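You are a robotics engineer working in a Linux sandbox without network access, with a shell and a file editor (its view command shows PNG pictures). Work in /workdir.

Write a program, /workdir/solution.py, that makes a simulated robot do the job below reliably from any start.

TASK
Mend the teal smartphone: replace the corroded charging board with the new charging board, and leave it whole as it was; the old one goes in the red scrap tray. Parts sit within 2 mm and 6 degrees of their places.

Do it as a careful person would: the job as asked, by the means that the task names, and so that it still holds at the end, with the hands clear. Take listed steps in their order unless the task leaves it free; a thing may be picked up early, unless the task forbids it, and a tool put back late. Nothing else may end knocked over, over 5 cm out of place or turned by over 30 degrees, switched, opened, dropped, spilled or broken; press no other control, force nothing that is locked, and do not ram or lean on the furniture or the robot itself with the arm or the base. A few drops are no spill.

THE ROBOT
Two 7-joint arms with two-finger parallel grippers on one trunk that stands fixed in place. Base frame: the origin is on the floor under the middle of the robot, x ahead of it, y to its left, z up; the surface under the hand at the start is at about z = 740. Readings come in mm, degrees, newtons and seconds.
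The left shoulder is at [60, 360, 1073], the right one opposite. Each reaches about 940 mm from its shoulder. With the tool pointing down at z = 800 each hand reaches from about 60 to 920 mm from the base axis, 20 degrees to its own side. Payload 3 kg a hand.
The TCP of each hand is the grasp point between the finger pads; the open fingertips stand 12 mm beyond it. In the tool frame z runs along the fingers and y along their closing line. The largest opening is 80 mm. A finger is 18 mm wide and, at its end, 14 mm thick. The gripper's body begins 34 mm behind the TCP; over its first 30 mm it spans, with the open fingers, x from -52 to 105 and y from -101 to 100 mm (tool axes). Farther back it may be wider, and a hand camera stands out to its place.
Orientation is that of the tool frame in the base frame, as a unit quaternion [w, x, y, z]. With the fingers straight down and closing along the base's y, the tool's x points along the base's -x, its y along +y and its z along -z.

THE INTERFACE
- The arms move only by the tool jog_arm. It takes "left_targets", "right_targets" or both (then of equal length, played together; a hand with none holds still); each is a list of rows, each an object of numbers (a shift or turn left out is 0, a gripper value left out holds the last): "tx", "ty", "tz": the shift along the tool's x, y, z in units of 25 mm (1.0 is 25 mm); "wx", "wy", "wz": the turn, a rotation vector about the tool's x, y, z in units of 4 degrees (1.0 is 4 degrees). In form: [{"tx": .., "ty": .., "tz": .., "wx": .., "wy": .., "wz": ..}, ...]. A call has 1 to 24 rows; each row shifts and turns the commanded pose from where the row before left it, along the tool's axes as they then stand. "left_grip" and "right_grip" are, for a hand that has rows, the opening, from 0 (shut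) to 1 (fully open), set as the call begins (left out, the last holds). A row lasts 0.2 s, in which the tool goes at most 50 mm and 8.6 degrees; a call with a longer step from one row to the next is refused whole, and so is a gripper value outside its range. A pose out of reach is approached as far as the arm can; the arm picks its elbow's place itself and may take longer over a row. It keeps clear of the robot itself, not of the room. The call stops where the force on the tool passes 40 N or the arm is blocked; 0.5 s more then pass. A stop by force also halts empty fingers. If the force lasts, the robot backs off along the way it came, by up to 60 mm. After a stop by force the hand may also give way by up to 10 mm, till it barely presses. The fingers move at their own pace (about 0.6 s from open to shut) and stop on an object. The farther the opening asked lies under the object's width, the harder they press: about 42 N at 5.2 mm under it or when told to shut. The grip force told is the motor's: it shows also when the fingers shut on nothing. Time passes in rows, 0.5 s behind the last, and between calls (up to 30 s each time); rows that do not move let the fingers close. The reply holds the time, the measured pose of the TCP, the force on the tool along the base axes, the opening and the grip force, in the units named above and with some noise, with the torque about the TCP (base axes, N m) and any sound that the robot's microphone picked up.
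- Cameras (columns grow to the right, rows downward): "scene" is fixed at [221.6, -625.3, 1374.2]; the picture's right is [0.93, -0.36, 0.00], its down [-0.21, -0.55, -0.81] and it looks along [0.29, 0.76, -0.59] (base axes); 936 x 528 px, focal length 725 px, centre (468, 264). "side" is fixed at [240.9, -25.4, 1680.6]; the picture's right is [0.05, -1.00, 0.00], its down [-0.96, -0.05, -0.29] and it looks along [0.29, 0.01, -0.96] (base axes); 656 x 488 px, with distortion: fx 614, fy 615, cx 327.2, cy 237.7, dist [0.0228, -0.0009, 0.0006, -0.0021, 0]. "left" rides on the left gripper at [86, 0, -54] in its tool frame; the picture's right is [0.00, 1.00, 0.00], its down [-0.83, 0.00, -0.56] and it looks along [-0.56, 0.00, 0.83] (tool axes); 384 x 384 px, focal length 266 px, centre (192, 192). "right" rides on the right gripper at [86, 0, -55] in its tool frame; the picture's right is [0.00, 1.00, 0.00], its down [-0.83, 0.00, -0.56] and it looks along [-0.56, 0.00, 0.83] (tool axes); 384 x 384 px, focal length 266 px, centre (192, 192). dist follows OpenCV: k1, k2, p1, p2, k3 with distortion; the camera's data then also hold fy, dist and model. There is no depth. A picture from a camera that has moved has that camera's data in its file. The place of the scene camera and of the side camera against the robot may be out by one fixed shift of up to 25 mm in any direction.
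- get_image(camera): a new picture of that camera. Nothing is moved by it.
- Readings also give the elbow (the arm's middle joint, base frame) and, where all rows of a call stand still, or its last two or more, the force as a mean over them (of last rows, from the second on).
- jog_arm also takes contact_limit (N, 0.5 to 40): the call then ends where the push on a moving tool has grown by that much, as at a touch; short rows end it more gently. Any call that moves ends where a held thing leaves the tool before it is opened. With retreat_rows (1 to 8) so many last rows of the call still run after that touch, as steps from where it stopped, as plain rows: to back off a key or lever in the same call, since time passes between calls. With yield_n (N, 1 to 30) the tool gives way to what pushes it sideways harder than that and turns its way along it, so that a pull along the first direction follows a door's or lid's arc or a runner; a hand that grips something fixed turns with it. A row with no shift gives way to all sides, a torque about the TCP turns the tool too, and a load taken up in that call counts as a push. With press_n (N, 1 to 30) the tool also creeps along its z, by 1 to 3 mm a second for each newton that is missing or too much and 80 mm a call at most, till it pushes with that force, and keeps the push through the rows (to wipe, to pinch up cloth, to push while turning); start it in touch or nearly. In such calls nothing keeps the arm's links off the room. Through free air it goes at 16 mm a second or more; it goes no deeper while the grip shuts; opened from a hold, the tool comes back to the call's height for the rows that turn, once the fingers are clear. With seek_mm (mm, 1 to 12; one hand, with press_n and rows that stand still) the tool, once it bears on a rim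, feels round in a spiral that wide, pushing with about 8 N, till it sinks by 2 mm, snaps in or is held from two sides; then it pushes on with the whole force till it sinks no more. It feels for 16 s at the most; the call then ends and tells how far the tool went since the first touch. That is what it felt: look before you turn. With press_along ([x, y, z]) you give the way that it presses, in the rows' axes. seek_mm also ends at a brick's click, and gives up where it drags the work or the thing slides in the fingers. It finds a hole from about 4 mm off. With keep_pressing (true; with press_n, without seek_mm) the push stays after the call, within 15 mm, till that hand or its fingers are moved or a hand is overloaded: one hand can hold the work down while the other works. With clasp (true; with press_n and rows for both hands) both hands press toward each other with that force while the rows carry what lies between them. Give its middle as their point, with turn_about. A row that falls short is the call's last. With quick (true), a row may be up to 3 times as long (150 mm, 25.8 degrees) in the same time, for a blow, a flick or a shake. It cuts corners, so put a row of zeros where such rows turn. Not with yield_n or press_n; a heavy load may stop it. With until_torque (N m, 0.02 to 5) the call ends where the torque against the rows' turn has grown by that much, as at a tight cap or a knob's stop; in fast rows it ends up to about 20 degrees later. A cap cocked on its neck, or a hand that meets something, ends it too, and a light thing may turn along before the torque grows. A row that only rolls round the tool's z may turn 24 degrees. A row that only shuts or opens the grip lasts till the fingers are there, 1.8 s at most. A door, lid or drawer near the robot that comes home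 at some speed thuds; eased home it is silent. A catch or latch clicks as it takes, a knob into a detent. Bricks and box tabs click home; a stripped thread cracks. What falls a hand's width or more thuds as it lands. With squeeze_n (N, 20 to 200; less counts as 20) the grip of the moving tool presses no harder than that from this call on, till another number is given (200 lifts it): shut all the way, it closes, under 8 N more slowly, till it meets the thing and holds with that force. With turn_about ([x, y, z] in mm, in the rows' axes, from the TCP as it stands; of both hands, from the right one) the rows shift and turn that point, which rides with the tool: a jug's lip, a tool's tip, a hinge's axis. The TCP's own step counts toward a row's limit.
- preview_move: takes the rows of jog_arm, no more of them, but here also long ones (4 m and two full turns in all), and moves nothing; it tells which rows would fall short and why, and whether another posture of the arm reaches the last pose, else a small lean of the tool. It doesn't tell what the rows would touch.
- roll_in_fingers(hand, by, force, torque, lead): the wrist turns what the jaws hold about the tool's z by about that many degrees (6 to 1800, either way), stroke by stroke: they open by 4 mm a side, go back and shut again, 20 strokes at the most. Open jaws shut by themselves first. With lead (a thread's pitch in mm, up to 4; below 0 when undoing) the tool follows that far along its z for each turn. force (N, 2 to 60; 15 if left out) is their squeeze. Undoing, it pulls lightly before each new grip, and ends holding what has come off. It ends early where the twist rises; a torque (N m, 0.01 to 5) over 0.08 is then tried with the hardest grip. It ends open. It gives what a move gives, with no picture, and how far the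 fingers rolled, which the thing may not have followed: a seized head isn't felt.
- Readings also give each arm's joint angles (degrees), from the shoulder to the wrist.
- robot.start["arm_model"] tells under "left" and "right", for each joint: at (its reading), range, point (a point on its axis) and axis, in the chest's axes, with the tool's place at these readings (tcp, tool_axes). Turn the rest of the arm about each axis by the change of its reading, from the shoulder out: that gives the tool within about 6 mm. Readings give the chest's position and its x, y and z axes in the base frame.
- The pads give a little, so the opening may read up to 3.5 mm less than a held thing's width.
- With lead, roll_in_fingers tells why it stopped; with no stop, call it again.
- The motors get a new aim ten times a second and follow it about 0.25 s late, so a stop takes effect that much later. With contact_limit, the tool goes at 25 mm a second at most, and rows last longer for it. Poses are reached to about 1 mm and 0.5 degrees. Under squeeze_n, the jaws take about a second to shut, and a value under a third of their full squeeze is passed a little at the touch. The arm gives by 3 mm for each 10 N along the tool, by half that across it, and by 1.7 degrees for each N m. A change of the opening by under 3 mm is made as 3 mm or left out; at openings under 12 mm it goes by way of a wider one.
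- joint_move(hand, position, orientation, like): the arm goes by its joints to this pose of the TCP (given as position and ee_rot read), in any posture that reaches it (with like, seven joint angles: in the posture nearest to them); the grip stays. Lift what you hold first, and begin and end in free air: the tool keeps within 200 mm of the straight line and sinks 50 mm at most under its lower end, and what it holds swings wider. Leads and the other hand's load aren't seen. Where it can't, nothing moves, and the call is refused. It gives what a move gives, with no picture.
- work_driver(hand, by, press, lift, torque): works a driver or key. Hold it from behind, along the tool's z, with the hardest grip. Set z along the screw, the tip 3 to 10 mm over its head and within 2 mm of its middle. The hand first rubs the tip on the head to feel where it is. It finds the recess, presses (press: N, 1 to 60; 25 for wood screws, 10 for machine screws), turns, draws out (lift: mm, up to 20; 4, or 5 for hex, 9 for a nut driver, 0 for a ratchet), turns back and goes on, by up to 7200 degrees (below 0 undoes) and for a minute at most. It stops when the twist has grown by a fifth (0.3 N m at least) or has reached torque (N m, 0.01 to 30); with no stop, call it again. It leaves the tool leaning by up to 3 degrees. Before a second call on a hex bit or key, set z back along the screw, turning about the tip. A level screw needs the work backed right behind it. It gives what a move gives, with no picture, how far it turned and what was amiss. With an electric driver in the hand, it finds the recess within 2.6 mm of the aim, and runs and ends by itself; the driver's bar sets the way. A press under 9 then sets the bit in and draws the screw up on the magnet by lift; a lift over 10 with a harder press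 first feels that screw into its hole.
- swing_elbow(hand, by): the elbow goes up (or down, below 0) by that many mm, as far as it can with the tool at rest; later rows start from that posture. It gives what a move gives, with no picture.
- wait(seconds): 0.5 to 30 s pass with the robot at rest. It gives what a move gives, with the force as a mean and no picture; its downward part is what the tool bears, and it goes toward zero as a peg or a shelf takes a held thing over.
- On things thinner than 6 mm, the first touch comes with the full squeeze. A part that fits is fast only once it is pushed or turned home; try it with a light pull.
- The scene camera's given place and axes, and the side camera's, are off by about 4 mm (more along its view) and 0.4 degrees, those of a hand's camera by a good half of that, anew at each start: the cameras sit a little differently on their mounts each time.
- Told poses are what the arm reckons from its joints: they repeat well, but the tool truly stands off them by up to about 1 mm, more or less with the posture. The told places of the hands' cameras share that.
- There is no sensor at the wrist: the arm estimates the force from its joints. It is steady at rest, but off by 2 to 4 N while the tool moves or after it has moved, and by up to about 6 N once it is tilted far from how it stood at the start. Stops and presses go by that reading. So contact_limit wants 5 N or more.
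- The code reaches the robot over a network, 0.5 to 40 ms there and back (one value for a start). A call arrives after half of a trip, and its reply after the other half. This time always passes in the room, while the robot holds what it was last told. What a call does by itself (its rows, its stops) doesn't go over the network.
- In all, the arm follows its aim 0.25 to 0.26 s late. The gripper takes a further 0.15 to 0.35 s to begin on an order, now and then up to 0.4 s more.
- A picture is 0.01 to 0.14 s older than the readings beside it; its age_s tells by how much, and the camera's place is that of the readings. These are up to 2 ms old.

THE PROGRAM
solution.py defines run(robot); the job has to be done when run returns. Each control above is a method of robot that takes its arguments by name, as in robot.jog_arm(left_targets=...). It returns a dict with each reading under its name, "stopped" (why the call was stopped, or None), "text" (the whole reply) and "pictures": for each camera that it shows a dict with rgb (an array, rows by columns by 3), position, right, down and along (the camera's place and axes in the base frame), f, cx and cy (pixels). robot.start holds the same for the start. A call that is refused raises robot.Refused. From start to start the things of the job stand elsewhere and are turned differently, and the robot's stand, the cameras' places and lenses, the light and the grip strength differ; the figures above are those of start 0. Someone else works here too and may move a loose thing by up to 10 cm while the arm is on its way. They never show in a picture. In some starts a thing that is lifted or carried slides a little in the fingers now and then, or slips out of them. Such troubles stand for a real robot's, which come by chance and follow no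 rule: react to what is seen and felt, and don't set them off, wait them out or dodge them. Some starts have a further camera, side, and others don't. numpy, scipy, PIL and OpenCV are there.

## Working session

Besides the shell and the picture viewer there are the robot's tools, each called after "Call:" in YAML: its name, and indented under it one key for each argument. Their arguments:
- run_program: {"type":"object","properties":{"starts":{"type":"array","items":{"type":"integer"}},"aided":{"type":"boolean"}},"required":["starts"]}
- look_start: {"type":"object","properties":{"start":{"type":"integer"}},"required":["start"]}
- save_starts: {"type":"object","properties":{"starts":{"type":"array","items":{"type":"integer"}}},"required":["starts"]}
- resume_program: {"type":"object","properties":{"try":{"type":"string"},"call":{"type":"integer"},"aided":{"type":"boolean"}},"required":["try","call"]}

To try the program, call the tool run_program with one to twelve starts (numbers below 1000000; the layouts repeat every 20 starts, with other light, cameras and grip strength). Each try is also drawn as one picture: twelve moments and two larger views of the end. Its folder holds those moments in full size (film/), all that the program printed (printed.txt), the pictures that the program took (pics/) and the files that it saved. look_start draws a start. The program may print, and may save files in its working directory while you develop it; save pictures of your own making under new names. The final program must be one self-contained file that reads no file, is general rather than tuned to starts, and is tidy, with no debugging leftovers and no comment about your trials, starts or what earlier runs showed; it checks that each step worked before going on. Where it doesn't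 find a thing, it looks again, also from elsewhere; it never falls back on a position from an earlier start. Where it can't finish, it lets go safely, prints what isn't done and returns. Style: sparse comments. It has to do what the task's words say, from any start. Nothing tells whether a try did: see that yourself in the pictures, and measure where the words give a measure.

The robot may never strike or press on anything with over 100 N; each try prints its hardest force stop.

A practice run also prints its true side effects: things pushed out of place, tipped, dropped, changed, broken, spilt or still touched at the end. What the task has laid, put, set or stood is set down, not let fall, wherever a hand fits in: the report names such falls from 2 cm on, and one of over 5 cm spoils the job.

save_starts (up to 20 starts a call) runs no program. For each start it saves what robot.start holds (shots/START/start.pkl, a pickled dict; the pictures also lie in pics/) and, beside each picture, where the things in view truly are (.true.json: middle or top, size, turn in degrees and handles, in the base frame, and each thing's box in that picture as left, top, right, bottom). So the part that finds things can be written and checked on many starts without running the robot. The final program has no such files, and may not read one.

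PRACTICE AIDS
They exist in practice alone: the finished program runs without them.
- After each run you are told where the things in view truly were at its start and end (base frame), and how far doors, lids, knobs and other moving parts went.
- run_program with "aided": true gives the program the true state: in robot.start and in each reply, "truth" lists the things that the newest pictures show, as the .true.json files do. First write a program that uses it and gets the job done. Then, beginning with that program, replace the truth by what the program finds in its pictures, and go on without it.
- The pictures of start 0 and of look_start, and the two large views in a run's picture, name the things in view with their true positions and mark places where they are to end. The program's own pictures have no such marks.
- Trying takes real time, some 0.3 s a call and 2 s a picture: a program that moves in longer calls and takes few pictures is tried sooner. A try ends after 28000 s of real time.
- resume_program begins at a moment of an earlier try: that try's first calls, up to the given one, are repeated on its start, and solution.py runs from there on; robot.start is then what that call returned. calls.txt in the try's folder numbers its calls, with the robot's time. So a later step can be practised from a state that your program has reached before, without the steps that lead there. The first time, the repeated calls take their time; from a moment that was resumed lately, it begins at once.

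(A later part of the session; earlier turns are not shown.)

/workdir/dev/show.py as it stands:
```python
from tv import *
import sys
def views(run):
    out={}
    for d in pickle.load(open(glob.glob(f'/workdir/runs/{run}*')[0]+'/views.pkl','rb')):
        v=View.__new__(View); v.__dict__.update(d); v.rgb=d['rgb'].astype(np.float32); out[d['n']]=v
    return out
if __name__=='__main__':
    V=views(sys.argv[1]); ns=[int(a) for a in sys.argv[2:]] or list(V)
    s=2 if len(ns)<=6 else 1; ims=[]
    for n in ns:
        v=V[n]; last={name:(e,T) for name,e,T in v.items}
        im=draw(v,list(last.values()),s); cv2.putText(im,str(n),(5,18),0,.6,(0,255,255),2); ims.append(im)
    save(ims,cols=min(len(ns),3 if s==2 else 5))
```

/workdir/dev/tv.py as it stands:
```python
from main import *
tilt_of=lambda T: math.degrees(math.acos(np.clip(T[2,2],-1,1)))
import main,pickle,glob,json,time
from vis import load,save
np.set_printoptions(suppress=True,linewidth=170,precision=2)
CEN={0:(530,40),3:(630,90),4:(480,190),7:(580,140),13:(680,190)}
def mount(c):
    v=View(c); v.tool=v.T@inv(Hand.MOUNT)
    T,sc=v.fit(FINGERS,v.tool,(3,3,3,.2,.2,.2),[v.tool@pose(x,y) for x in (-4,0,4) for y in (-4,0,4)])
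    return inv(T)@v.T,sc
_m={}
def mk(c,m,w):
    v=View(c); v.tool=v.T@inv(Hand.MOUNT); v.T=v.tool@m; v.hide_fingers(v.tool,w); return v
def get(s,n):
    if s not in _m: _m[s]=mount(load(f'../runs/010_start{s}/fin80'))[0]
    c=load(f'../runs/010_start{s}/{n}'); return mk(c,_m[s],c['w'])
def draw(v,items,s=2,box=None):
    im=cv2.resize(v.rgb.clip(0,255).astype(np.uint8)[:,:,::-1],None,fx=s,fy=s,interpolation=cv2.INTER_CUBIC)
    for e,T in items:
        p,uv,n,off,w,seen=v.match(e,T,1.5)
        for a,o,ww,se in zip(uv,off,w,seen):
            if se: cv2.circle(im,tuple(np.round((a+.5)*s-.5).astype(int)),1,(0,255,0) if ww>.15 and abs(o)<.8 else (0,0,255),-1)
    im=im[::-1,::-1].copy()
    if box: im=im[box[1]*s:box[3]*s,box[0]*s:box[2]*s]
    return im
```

View /workdir/pics/z.png

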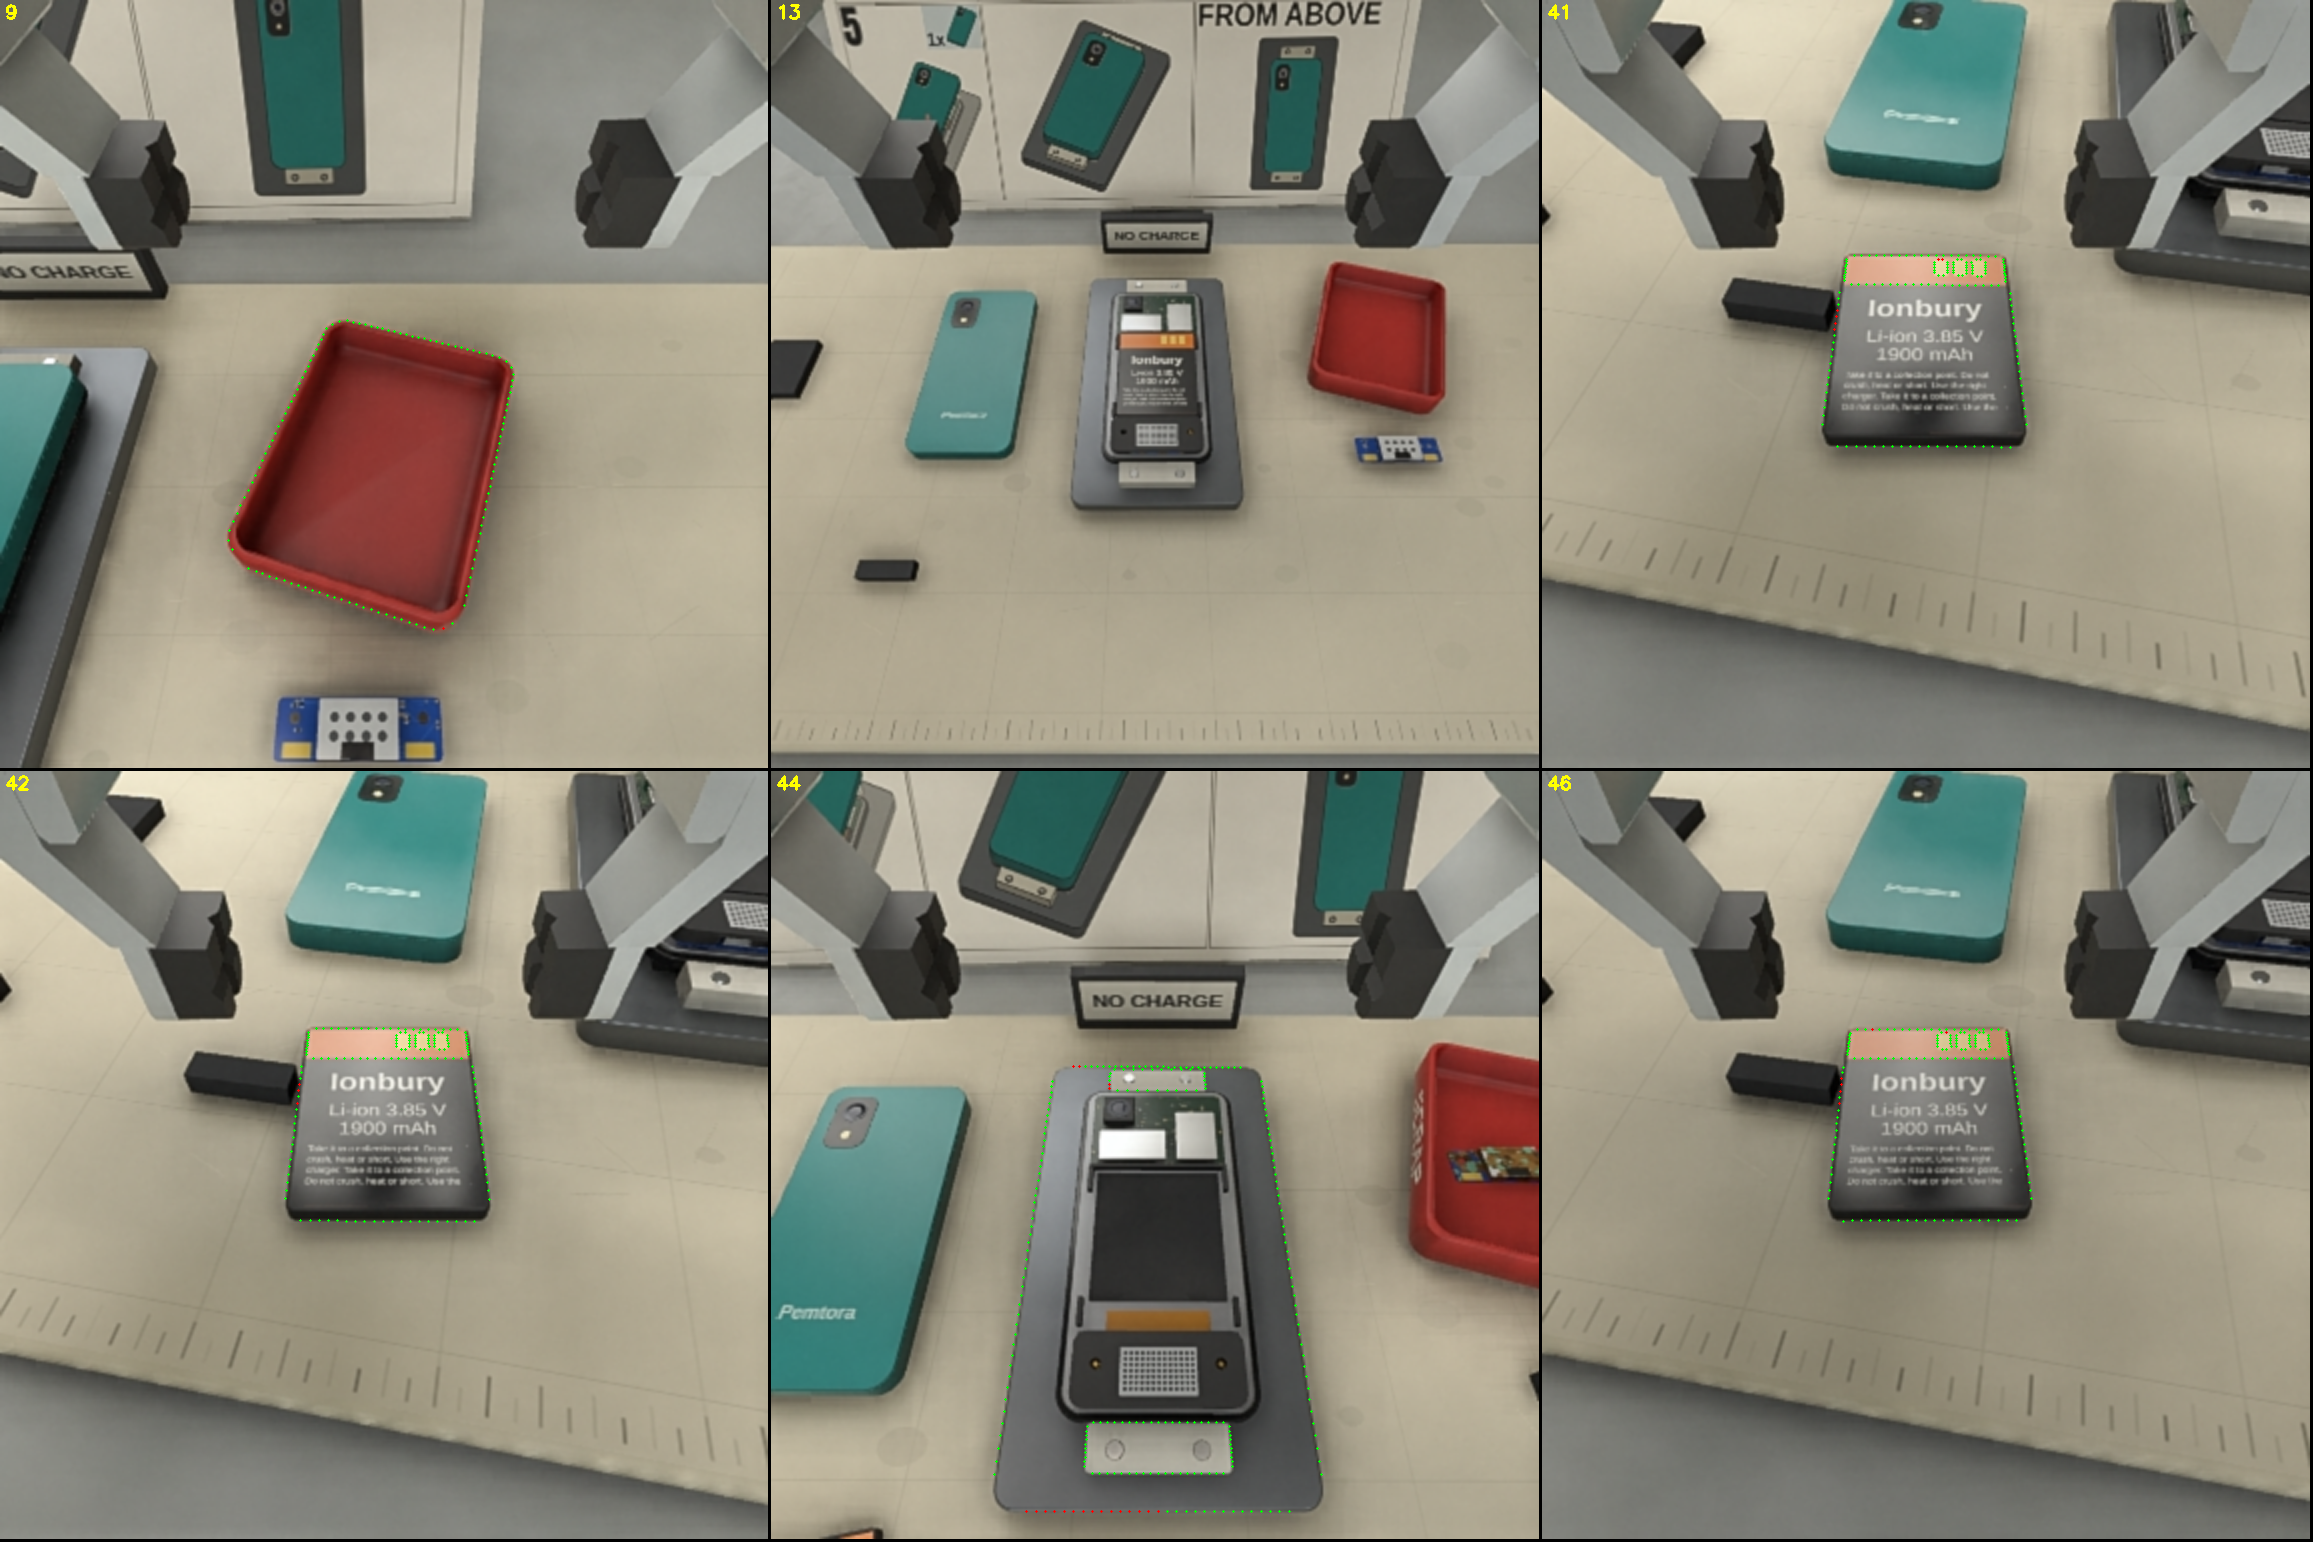

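```bash
cd /workdir; awk '/slipped out/{c++} c>=2' runs/029_start52/log.txt | head -60 | cut -c1-200; grep -n -B12 "speaker slipped" runs/029_start52/log.txt | cut -c1-200;  grep -n -B12 "board slipped" runs/029_start52/log.txt | cut -c1-200
```

```text
!!! the corroded board slipped out; trying again
116.7 #103 recover  -> None 
      pic27 find scrap tray [(614.7,10.3,745.0 y-31.6 t0.0) 0.99]
119.9 #105 measure  scrap tray (615.1,10.1,744.7 y148.3 t0.0) -> [(614.7,10.3,745.0 y-31.6 t0.0) True] 
119.9 #105 locate scrap tray -> (614.7,10.3,745.0 y-31.6 t0.0) 
      pic28 find phone [(579.7,140.7,746.3 y179.9 t0.0) 0.91]
121.4 #107 measure  phone (579.9,140.6,746.1 y-0.0 t0.0) -> [(579.7,140.7,746.3 y-0.1 t0.0) True] 
121.4 #107 locate phone -> (579.7,140.7,746.3 y-0.1 t0.0) 
      pic29 find scrap tray [(614.9,10.3,744.9 y-31.7 t0.0) 0.98]
122.8 #109 measure  scrap tray (614.7,10.3,745.0 y-31.6 t0.0) -> [(614.9,10.3,744.9 y-31.7 t0.0) True] 
122.8 #109 locate scrap tray -> (614.9,10.3,744.9 y-31.7 t0.0) 
      pic31 find corroded board [(529.3,140.6,765.1 y-0.0 t0.0) 0.00]
      pic31 fit corroded board [(528.0,144.2,767.2 y2.2 t21.6) 0.34] d=[ -1.3    3.54   2.14 -21.54  -2.13   2.17]
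126.1 #112 measure  corroded board (529.3,140.6,765.1 y-0.0 t0.0) -> [(529.3,140.6,765.1 y-0.0 t0.0) False] 
      pic32 find corroded board [(529.3,140.6,749.3 y0.0 t0.0) 0.00]
      pic32 find corroded board [(529.3,140.6,766.3 y0.0 t0.0) 0.00]
      pic33 find corroded board [(490.3,140.6,749.3 y0.0 t0.0) 0.00]
      pic33 find corroded board [(490.3,140.6,766.3 y0.0 t0.0) 0.00]
      pic34 find corroded board [(620.3,140.6,749.3 y0.0 t0.0) 0.00]
      pic34 find corroded board [(620.3,140.6,766.3 y0.0 t0.0) 0.00]
      pic35 find corroded board [(490.3,310.6,749.3 y0.0 t0.0) 0.00]
      pic35 find corroded board [(490.3,310.6,766.3 y0.0 t0.0) 0.00]
      pic36 find corroded board [(490.3,-29.4,749.3 y0.0 t0.0) 0.00]
      pic36 find corroded board [(490.3,-29.4,766.3 y0.0 t0.0) 0.00]
      pic37 find corroded board [(620.3,310.6,749.3 y0.0 t0.0) 0.00]
      pic37 find corroded board [(620.3,310.6,766.3 y0.0 t0.0) 0.00]
      pic38 find corroded board [(620.3,-29.4,749.3 y0.0 t0.0) 0.00]
      pic38 find corroded board [(620.3,-29.4,766.3 y0.0 t0.0) 0.00]
      pic39 find corroded board [(490.3,460.6,749.3 y0.0 t0.0) 0.00]
      pic39 find corroded board [(490.3,460.6,766.3 y0.0 t0.0) 0.00]
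      pic40 find corroded board [(490.3,-179.4,749.3 y0.0 t0.0) 0.00]
      pic40 find corroded board [(490.3,-179.4,766.3 y0.0 t0.0) 0.00]
      pic41 find corroded board [(620.3,460.6,749.3 y0.0 t0.0) 0.00]
      pic41 find corroded board [(620.3,460.6,766.3 y0.0 t0.0) 0.00]
      pic42 find corroded board [(620.3,-179.4,749.3 y0.0 t0.0) 0.00]
      pic42 find corroded board [(620.3,-179.4,766.3 y0.0 t0.0) 0.00]
!!! the corroded board is not to be seen; trying again
174.8 #137 recover  -> None 
      pic43 find scrap tray [(614.7,9.9,744.8 y-31.8 t0.0) 0.98]
176.6 #139 measure  scrap tray (614.9,10.3,744.9 y-31.7 t0.0) -> [(614.7,9.9,744.8 y-31.8 t0.0) True] 
176.6 #139 locate scrap tray -> (614.7,9.9,744.8 y-31.8 t0.0) 
      pic44 find phone [(580.1,141.0,746.6 y179.9 t0.1) 0.93]
178.0 #141 measure  phone (579.7,140.7,746.3 y-0.1 t0.0) -> [(580.1,141.0,746.6 y-0.1 t0.0) True] 
178.0 #141 locate phone -> (580.1,141.0,746.6 y-0.1 t0.0) 
      pic45 find scrap tray [(615.0,10.2,744.6 y-31.7 t0.0) 0.99]
179.4 #143 measure  scrap tray (614.7,9.9,744.8 y-31.8 t0.0) -> [(615.0,10.2,744.6 y-31.7 t0.0) True] 
179.4 #143 locate scrap tray -> (615.0,10.2,744.6 y-31.7 t0.0) 
      pic47 find corroded board [(529.3,140.6,765.1 y-0.0 t0.0) 0.00]
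      pic47 fit corroded board [(527.5,144.2,767.5 y2.3 t19.7) 0.36] d=[ -1.86   3.62   2.39 -19.61  -1.99   2.33]
182.7 #146 measure  corroded board (529.3,140.6,765.1 y-0.0 t0.0) -> [(529.3,140.6,765.1 y-0.0 t0.0) False] 
      pic48 find corroded board [(529.3,140.6,749.6 y0.0 t0.0) 0.00]
      pic48 find corroded board [(529.3,140.6,766.6 y0.0 t0.0) 0.00]
      pic49 find corroded board [(490.3,140.6,749.6 y0.0 t0.0) 0.00]
      pic49 find corroded board [(490.3,140.6,766.6 y0.0 t0.0) 0.00]
      pic50 find corroded board [(620.3,140.6,749.6 y0.0 t0.0) 0.00]
      pic50 find corroded board [(620.3,140.6,766.6 y0.0 t0.0) 0.00]
      pic51 find corroded board [(490.3,310.6,749.6 y0.0 t0.0) 0.00]
      pic51 find corroded board [(490.3,310.6,766.6 y0.0 t0.0) 0.00]
      pic52 find corroded board [(490.3,-29.4,749.6 y0.0 t0.0) 0.00]
      pic52 find corroded board [(490.3,-29.4,766.6 y0.0 t0.0) 0.00]
45-      pic15 fit battery [(444.1,192.4,745.5 y-0.2 t0.1) 0.96] d=[-0.05  0.01 -0.9   0.01  0.13  0.02]
46-60.4 #53 measure  battery (444.1,191.8,746.4 y-0.1 t0.0) -> [(444.1,192.4,745.5 y-0.2 t0.0) True] 
47-60.4 #53 locate battery -> (444.1,192.4,745.5 y-0.2 t0.0) 
48-60.4 #53 set_aside battery -> None 
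49-62.1 #55 free_spot speaker [] -> (462.4,114.5,746.4 y0.0 t0.0) 
50-      pic17 fit phone [(580.2,140.6,745.9 y-0.0 t0.0) 0.85] d=[-0.15  0.1  -0.49  0.02  0.02 -0.01]
51-66.9 #60 settle (531.0,140.6,786.2 y-0.0 t0.0) 0.60 -> None err=[ 0.2   0.12  0.78 -0.34 -0.11  0.23]
52-69.1 #62 lower 778.18 0.60 [ 0.  0. -1.] -> 0.12 F=0.1
53-70.6    ['heard: pop'] stopped=None z=778.4 F=[-0.4, -0.6, -0.6] w=49.3
54-70.6 #63 grip 0 20 -> None w=49.3 z=778.4
55-72.2 #64 pick speaker (531.2,140.5,765.4 y0.0 t0.0) -> True 
56-77.8    [] stopped=stopped in row 7 (left hand): the held thing left the tool; the commanded pose is now the measured one z=764.1 F=[0.9, -0.4, -1.3] w=32.5
57:!!! the speaker slipped out; trying again
79-      pic26 fit phone [(579.9,140.6,746.1 y-0.0 t0.1) 0.99] d=[ 0.32 -0.32 -0.6   0.06  0.05  0.08]
80-98.6 #89 grip 0 -> None w=0.0 z=787.7
81-100.5    [] stopped=stopped in row 7 (left hand): the force on the tool changed by as much as was asked; the commanded pose now lies on the row's line, as far along as the tool got z=781.1 F=[0.8, 
82-102.0    [] stopped=stopped in row 3 (left hand): the force on the tool changed by as much as was asked; the commanded pose now lies on the row's line, as far along as the tool got z=781.1 F=[0.6, 
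83-102.0 #91 lower 778.07 -> 3.03 F=0.1
84-102.7 #92 feel_top corroded board (529.3,140.6,779.0 y-90.0 t0.0) -> 0.03 
85-103.8 #93 grip 27 -> None w=27.0 z=788.9
86-105.9 #96 settle (529.3,140.6,787.0 y-90.0 t0.0) 0.60 -> None err=[ 0.01  0.22  0.1  -0.08 -0.08  0.14]
87-107.7 #97 lower 779.00 0.30 [ 0.  0. -1.] -> 0.30 F=0.3
88-110.8 #98 grip 0 20 -> None w=13.0 z=779.4
89-112.3 #99 pick corroded board (615.1,10.1,746.7 y-0.1 t0.0) -> True 
90-114.8    [] stopped=stopped in row 7 (left hand): the held thing left the tool; the commanded pose is now the measured one z=793.6 F=[-0.7, 1.3, -1.8] w=0.0
91:!!! the corroded board slipped out; trying again
```

```bash
cd /workdir/dev; python3 show.py 029_start52 27 28 32 34 36 38
```

```text
(no output)
```

View /workdir/pics/z.png

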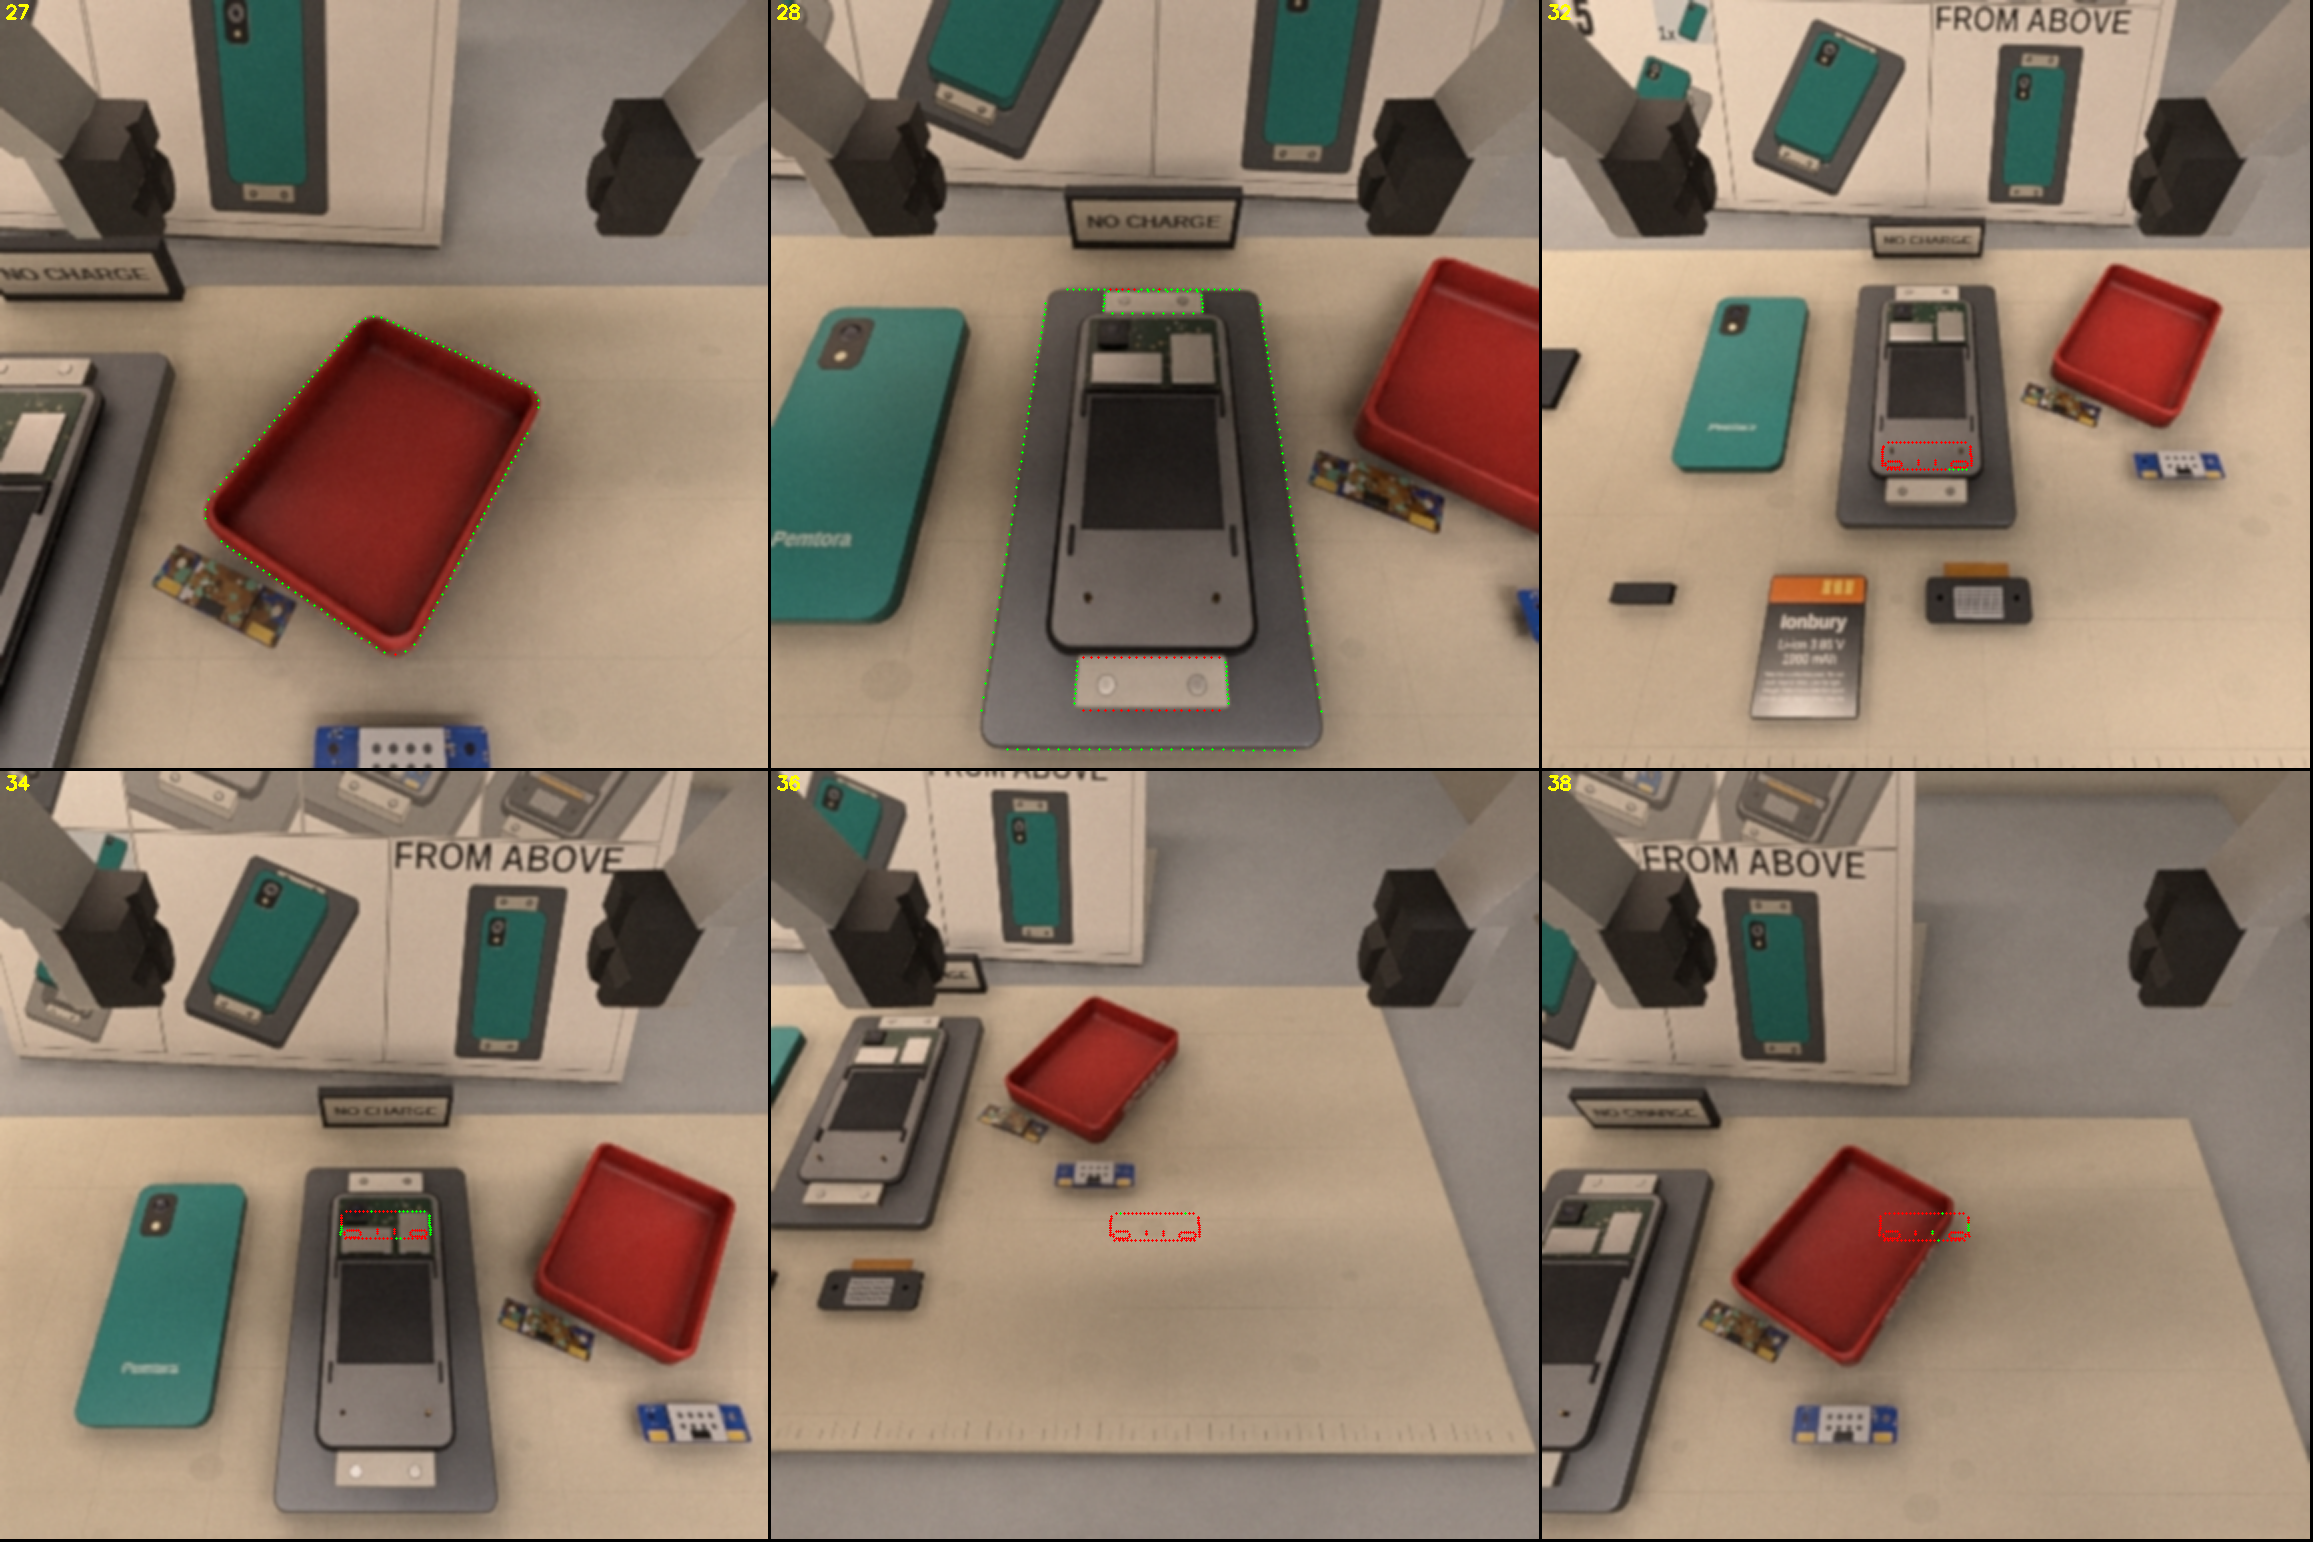

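```bash
cd /workdir; awk '/INJECT/{c++} c>=1' runs/029_start48/log.txt | grep -v "pic\|measure" | head -40 | cut -c1-230; cd dev; python3 show.py 029_start48 14 15 16 17 18 19
```

```text
INJECT housing f=0.44 at (485.0,250.3,791.6 y-0.1 t0.1)
!!! slipped; trying again
39.6 #40 recover  -> None 
41.7 #42 locate scrap tray -> (409.1,-38.9,745.5 y22.9 t0.0) 
43.6 #44 locate phone -> (480.7,190.5,745.7 y0.0 t0.0) 
      lean score 0.97
      lean score 0.91
51.0 #52 locate housing -> (484.9,239.5,759.3 y-0.1 t25.3) 
54.4 #54 free_spot housing [] -> (492.7,332.5,745.7 y0.0 t0.0) 
      lean score 0.94
56.0 #56 locate housing (480.7,190.5,763.7 y0.0 t0.0) -> (485.1,239.5,759.4 y-0.1 t25.4) 
56.0 #56 plan_grasp housing (485.1,239.5,759.4 y-0.1 t25.4) (480.7,190.5,763.7 y0.0 t0.0) -> (438.0,247.2,775.3 y-0.1 t25.4) span60 open67 plain=False blocker=housing 
59.7 #58 grip 0 -> None w=0.0 z=798.9
63.2    [] stopped=stopped in row 15 (left hand): the force on the tool changed by as much as was asked; the commanded pose now lies on the row's line, as far along as the tool got z=784.7 F=[1.0, 1.6, 1.9] w=0.0
64.7    [] stopped=stopped in row 5 (left hand): the force on the tool changed by as much as was asked; the commanded pose now lies on the row's line, as far along as the tool got z=784.5 F=[1.0, 1.1, 1.5] w=0.0
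64.7 #60 lower 772.90 -> 11.60 F=1.5
71.2 #63 rub_away housing (485.1,239.5,759.4 y-0.1 t25.4) housing -> None 
      lean score 0.90
74.0 #65 locate housing (480.7,190.5,763.7 y0.0 t0.0) -> (485.1,240.3,759.4 y0.1 t25.2) 
74.0 #65 plan_grasp housing (485.1,240.3,759.4 y0.1 t25.2) (480.7,190.5,763.7 y0.0 t0.0) -> (437.9,247.7,775.3 y0.1 t25.2) span60 open67 plain=False blocker=housing 
77.8 #67 grip 0 -> None w=0.0 z=797.6
81.0    [] stopped=stopped in row 13 (left hand): the force on the tool changed by as much as was asked; the commanded pose now lies on the row's line, as far along as the tool got z=783.9 F=[1.3, 0.2, 0.7] w=0.0
82.3    [] stopped=stopped in row 4 (left hand): the force on the tool changed by as much as was asked; the commanded pose now lies on the row's line, as far along as the tool got z=783.9 F=[0.6, 0.2, 0.7] w=0.0
82.3 #69 lower 772.91 -> 10.99 F=0.7
88.7 #72 rub_away housing (485.1,240.3,759.4 y0.1 t25.2) housing -> None 
      lean score 0.93
91.9 #74 locate housing (480.7,190.5,763.7 y0.0 t0.0) -> (485.6,240.4,759.4 y-0.0 t25.2) 
91.9 #74 plan_grasp housing (485.6,240.4,759.4 y-0.0 t25.2) (480.7,190.5,763.7 y0.0 t0.0) -> (438.5,247.9,775.4 y-0.0 t25.2) span60 open67 plain=False blocker=housing 
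97.2 #76 grip 0 -> None w=0.0 z=797.8
100.1    [] stopped=stopped in row 12 (left hand): the force on the tool changed by as much as was asked; the commanded pose now lies on the row's line, as far along as the tool got z=784.4 F=[1.6, 0.6, 0.1] w=0.0
101.5    [] stopped=stopped in row 4 (left hand): the force on the tool changed by as much as was asked; the commanded pose now lies on the row's line, as far along as the tool got z=784.3 F=[1.2, 1.0, 1.0] w=0.0
101.5 #78 lower 772.93 -> 11.37 F=1.0
107.8 #81 rub_away housing (485.6,240.4,759.4 y-0.0 t25.2) housing -> None 
      lean score 0.92
110.6 #83 locate housing (480.7,190.5,763.7 y0.0 t0.0) -> (485.7,240.5,759.2 y0.2 t25.2) 
110.6 #83 plan_grasp housing (485.7,240.5,759.2 y0.2 t25.2) (480.7,190.5,763.7 y0.0 t0.0) -> (438.6,247.8,775.1 y0.2 t25.2) span60 open67 plain=False blocker=housing 
114.5 #85 grip 0 -> None w=0.0 z=798.4
117.5    [] stopped=stopped in row 12 (left hand): the force on the tool changed by as much as was asked; the commanded pose now lies on the row's line, as far along as the tool got z=783.9 F=[0.7, 1.0, -1.2] w=0.0
118.8    [] stopped=stopped in row 4 (left hand): the force on the tool changed by as much as was asked; the commanded pose now lies on the row's line, as far along as the tool got z=783.7 F=[0.5, 0.9, 0.4] w=0.0
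118.8 #87 lower 772.66 -> 11.04 F=0.4
```

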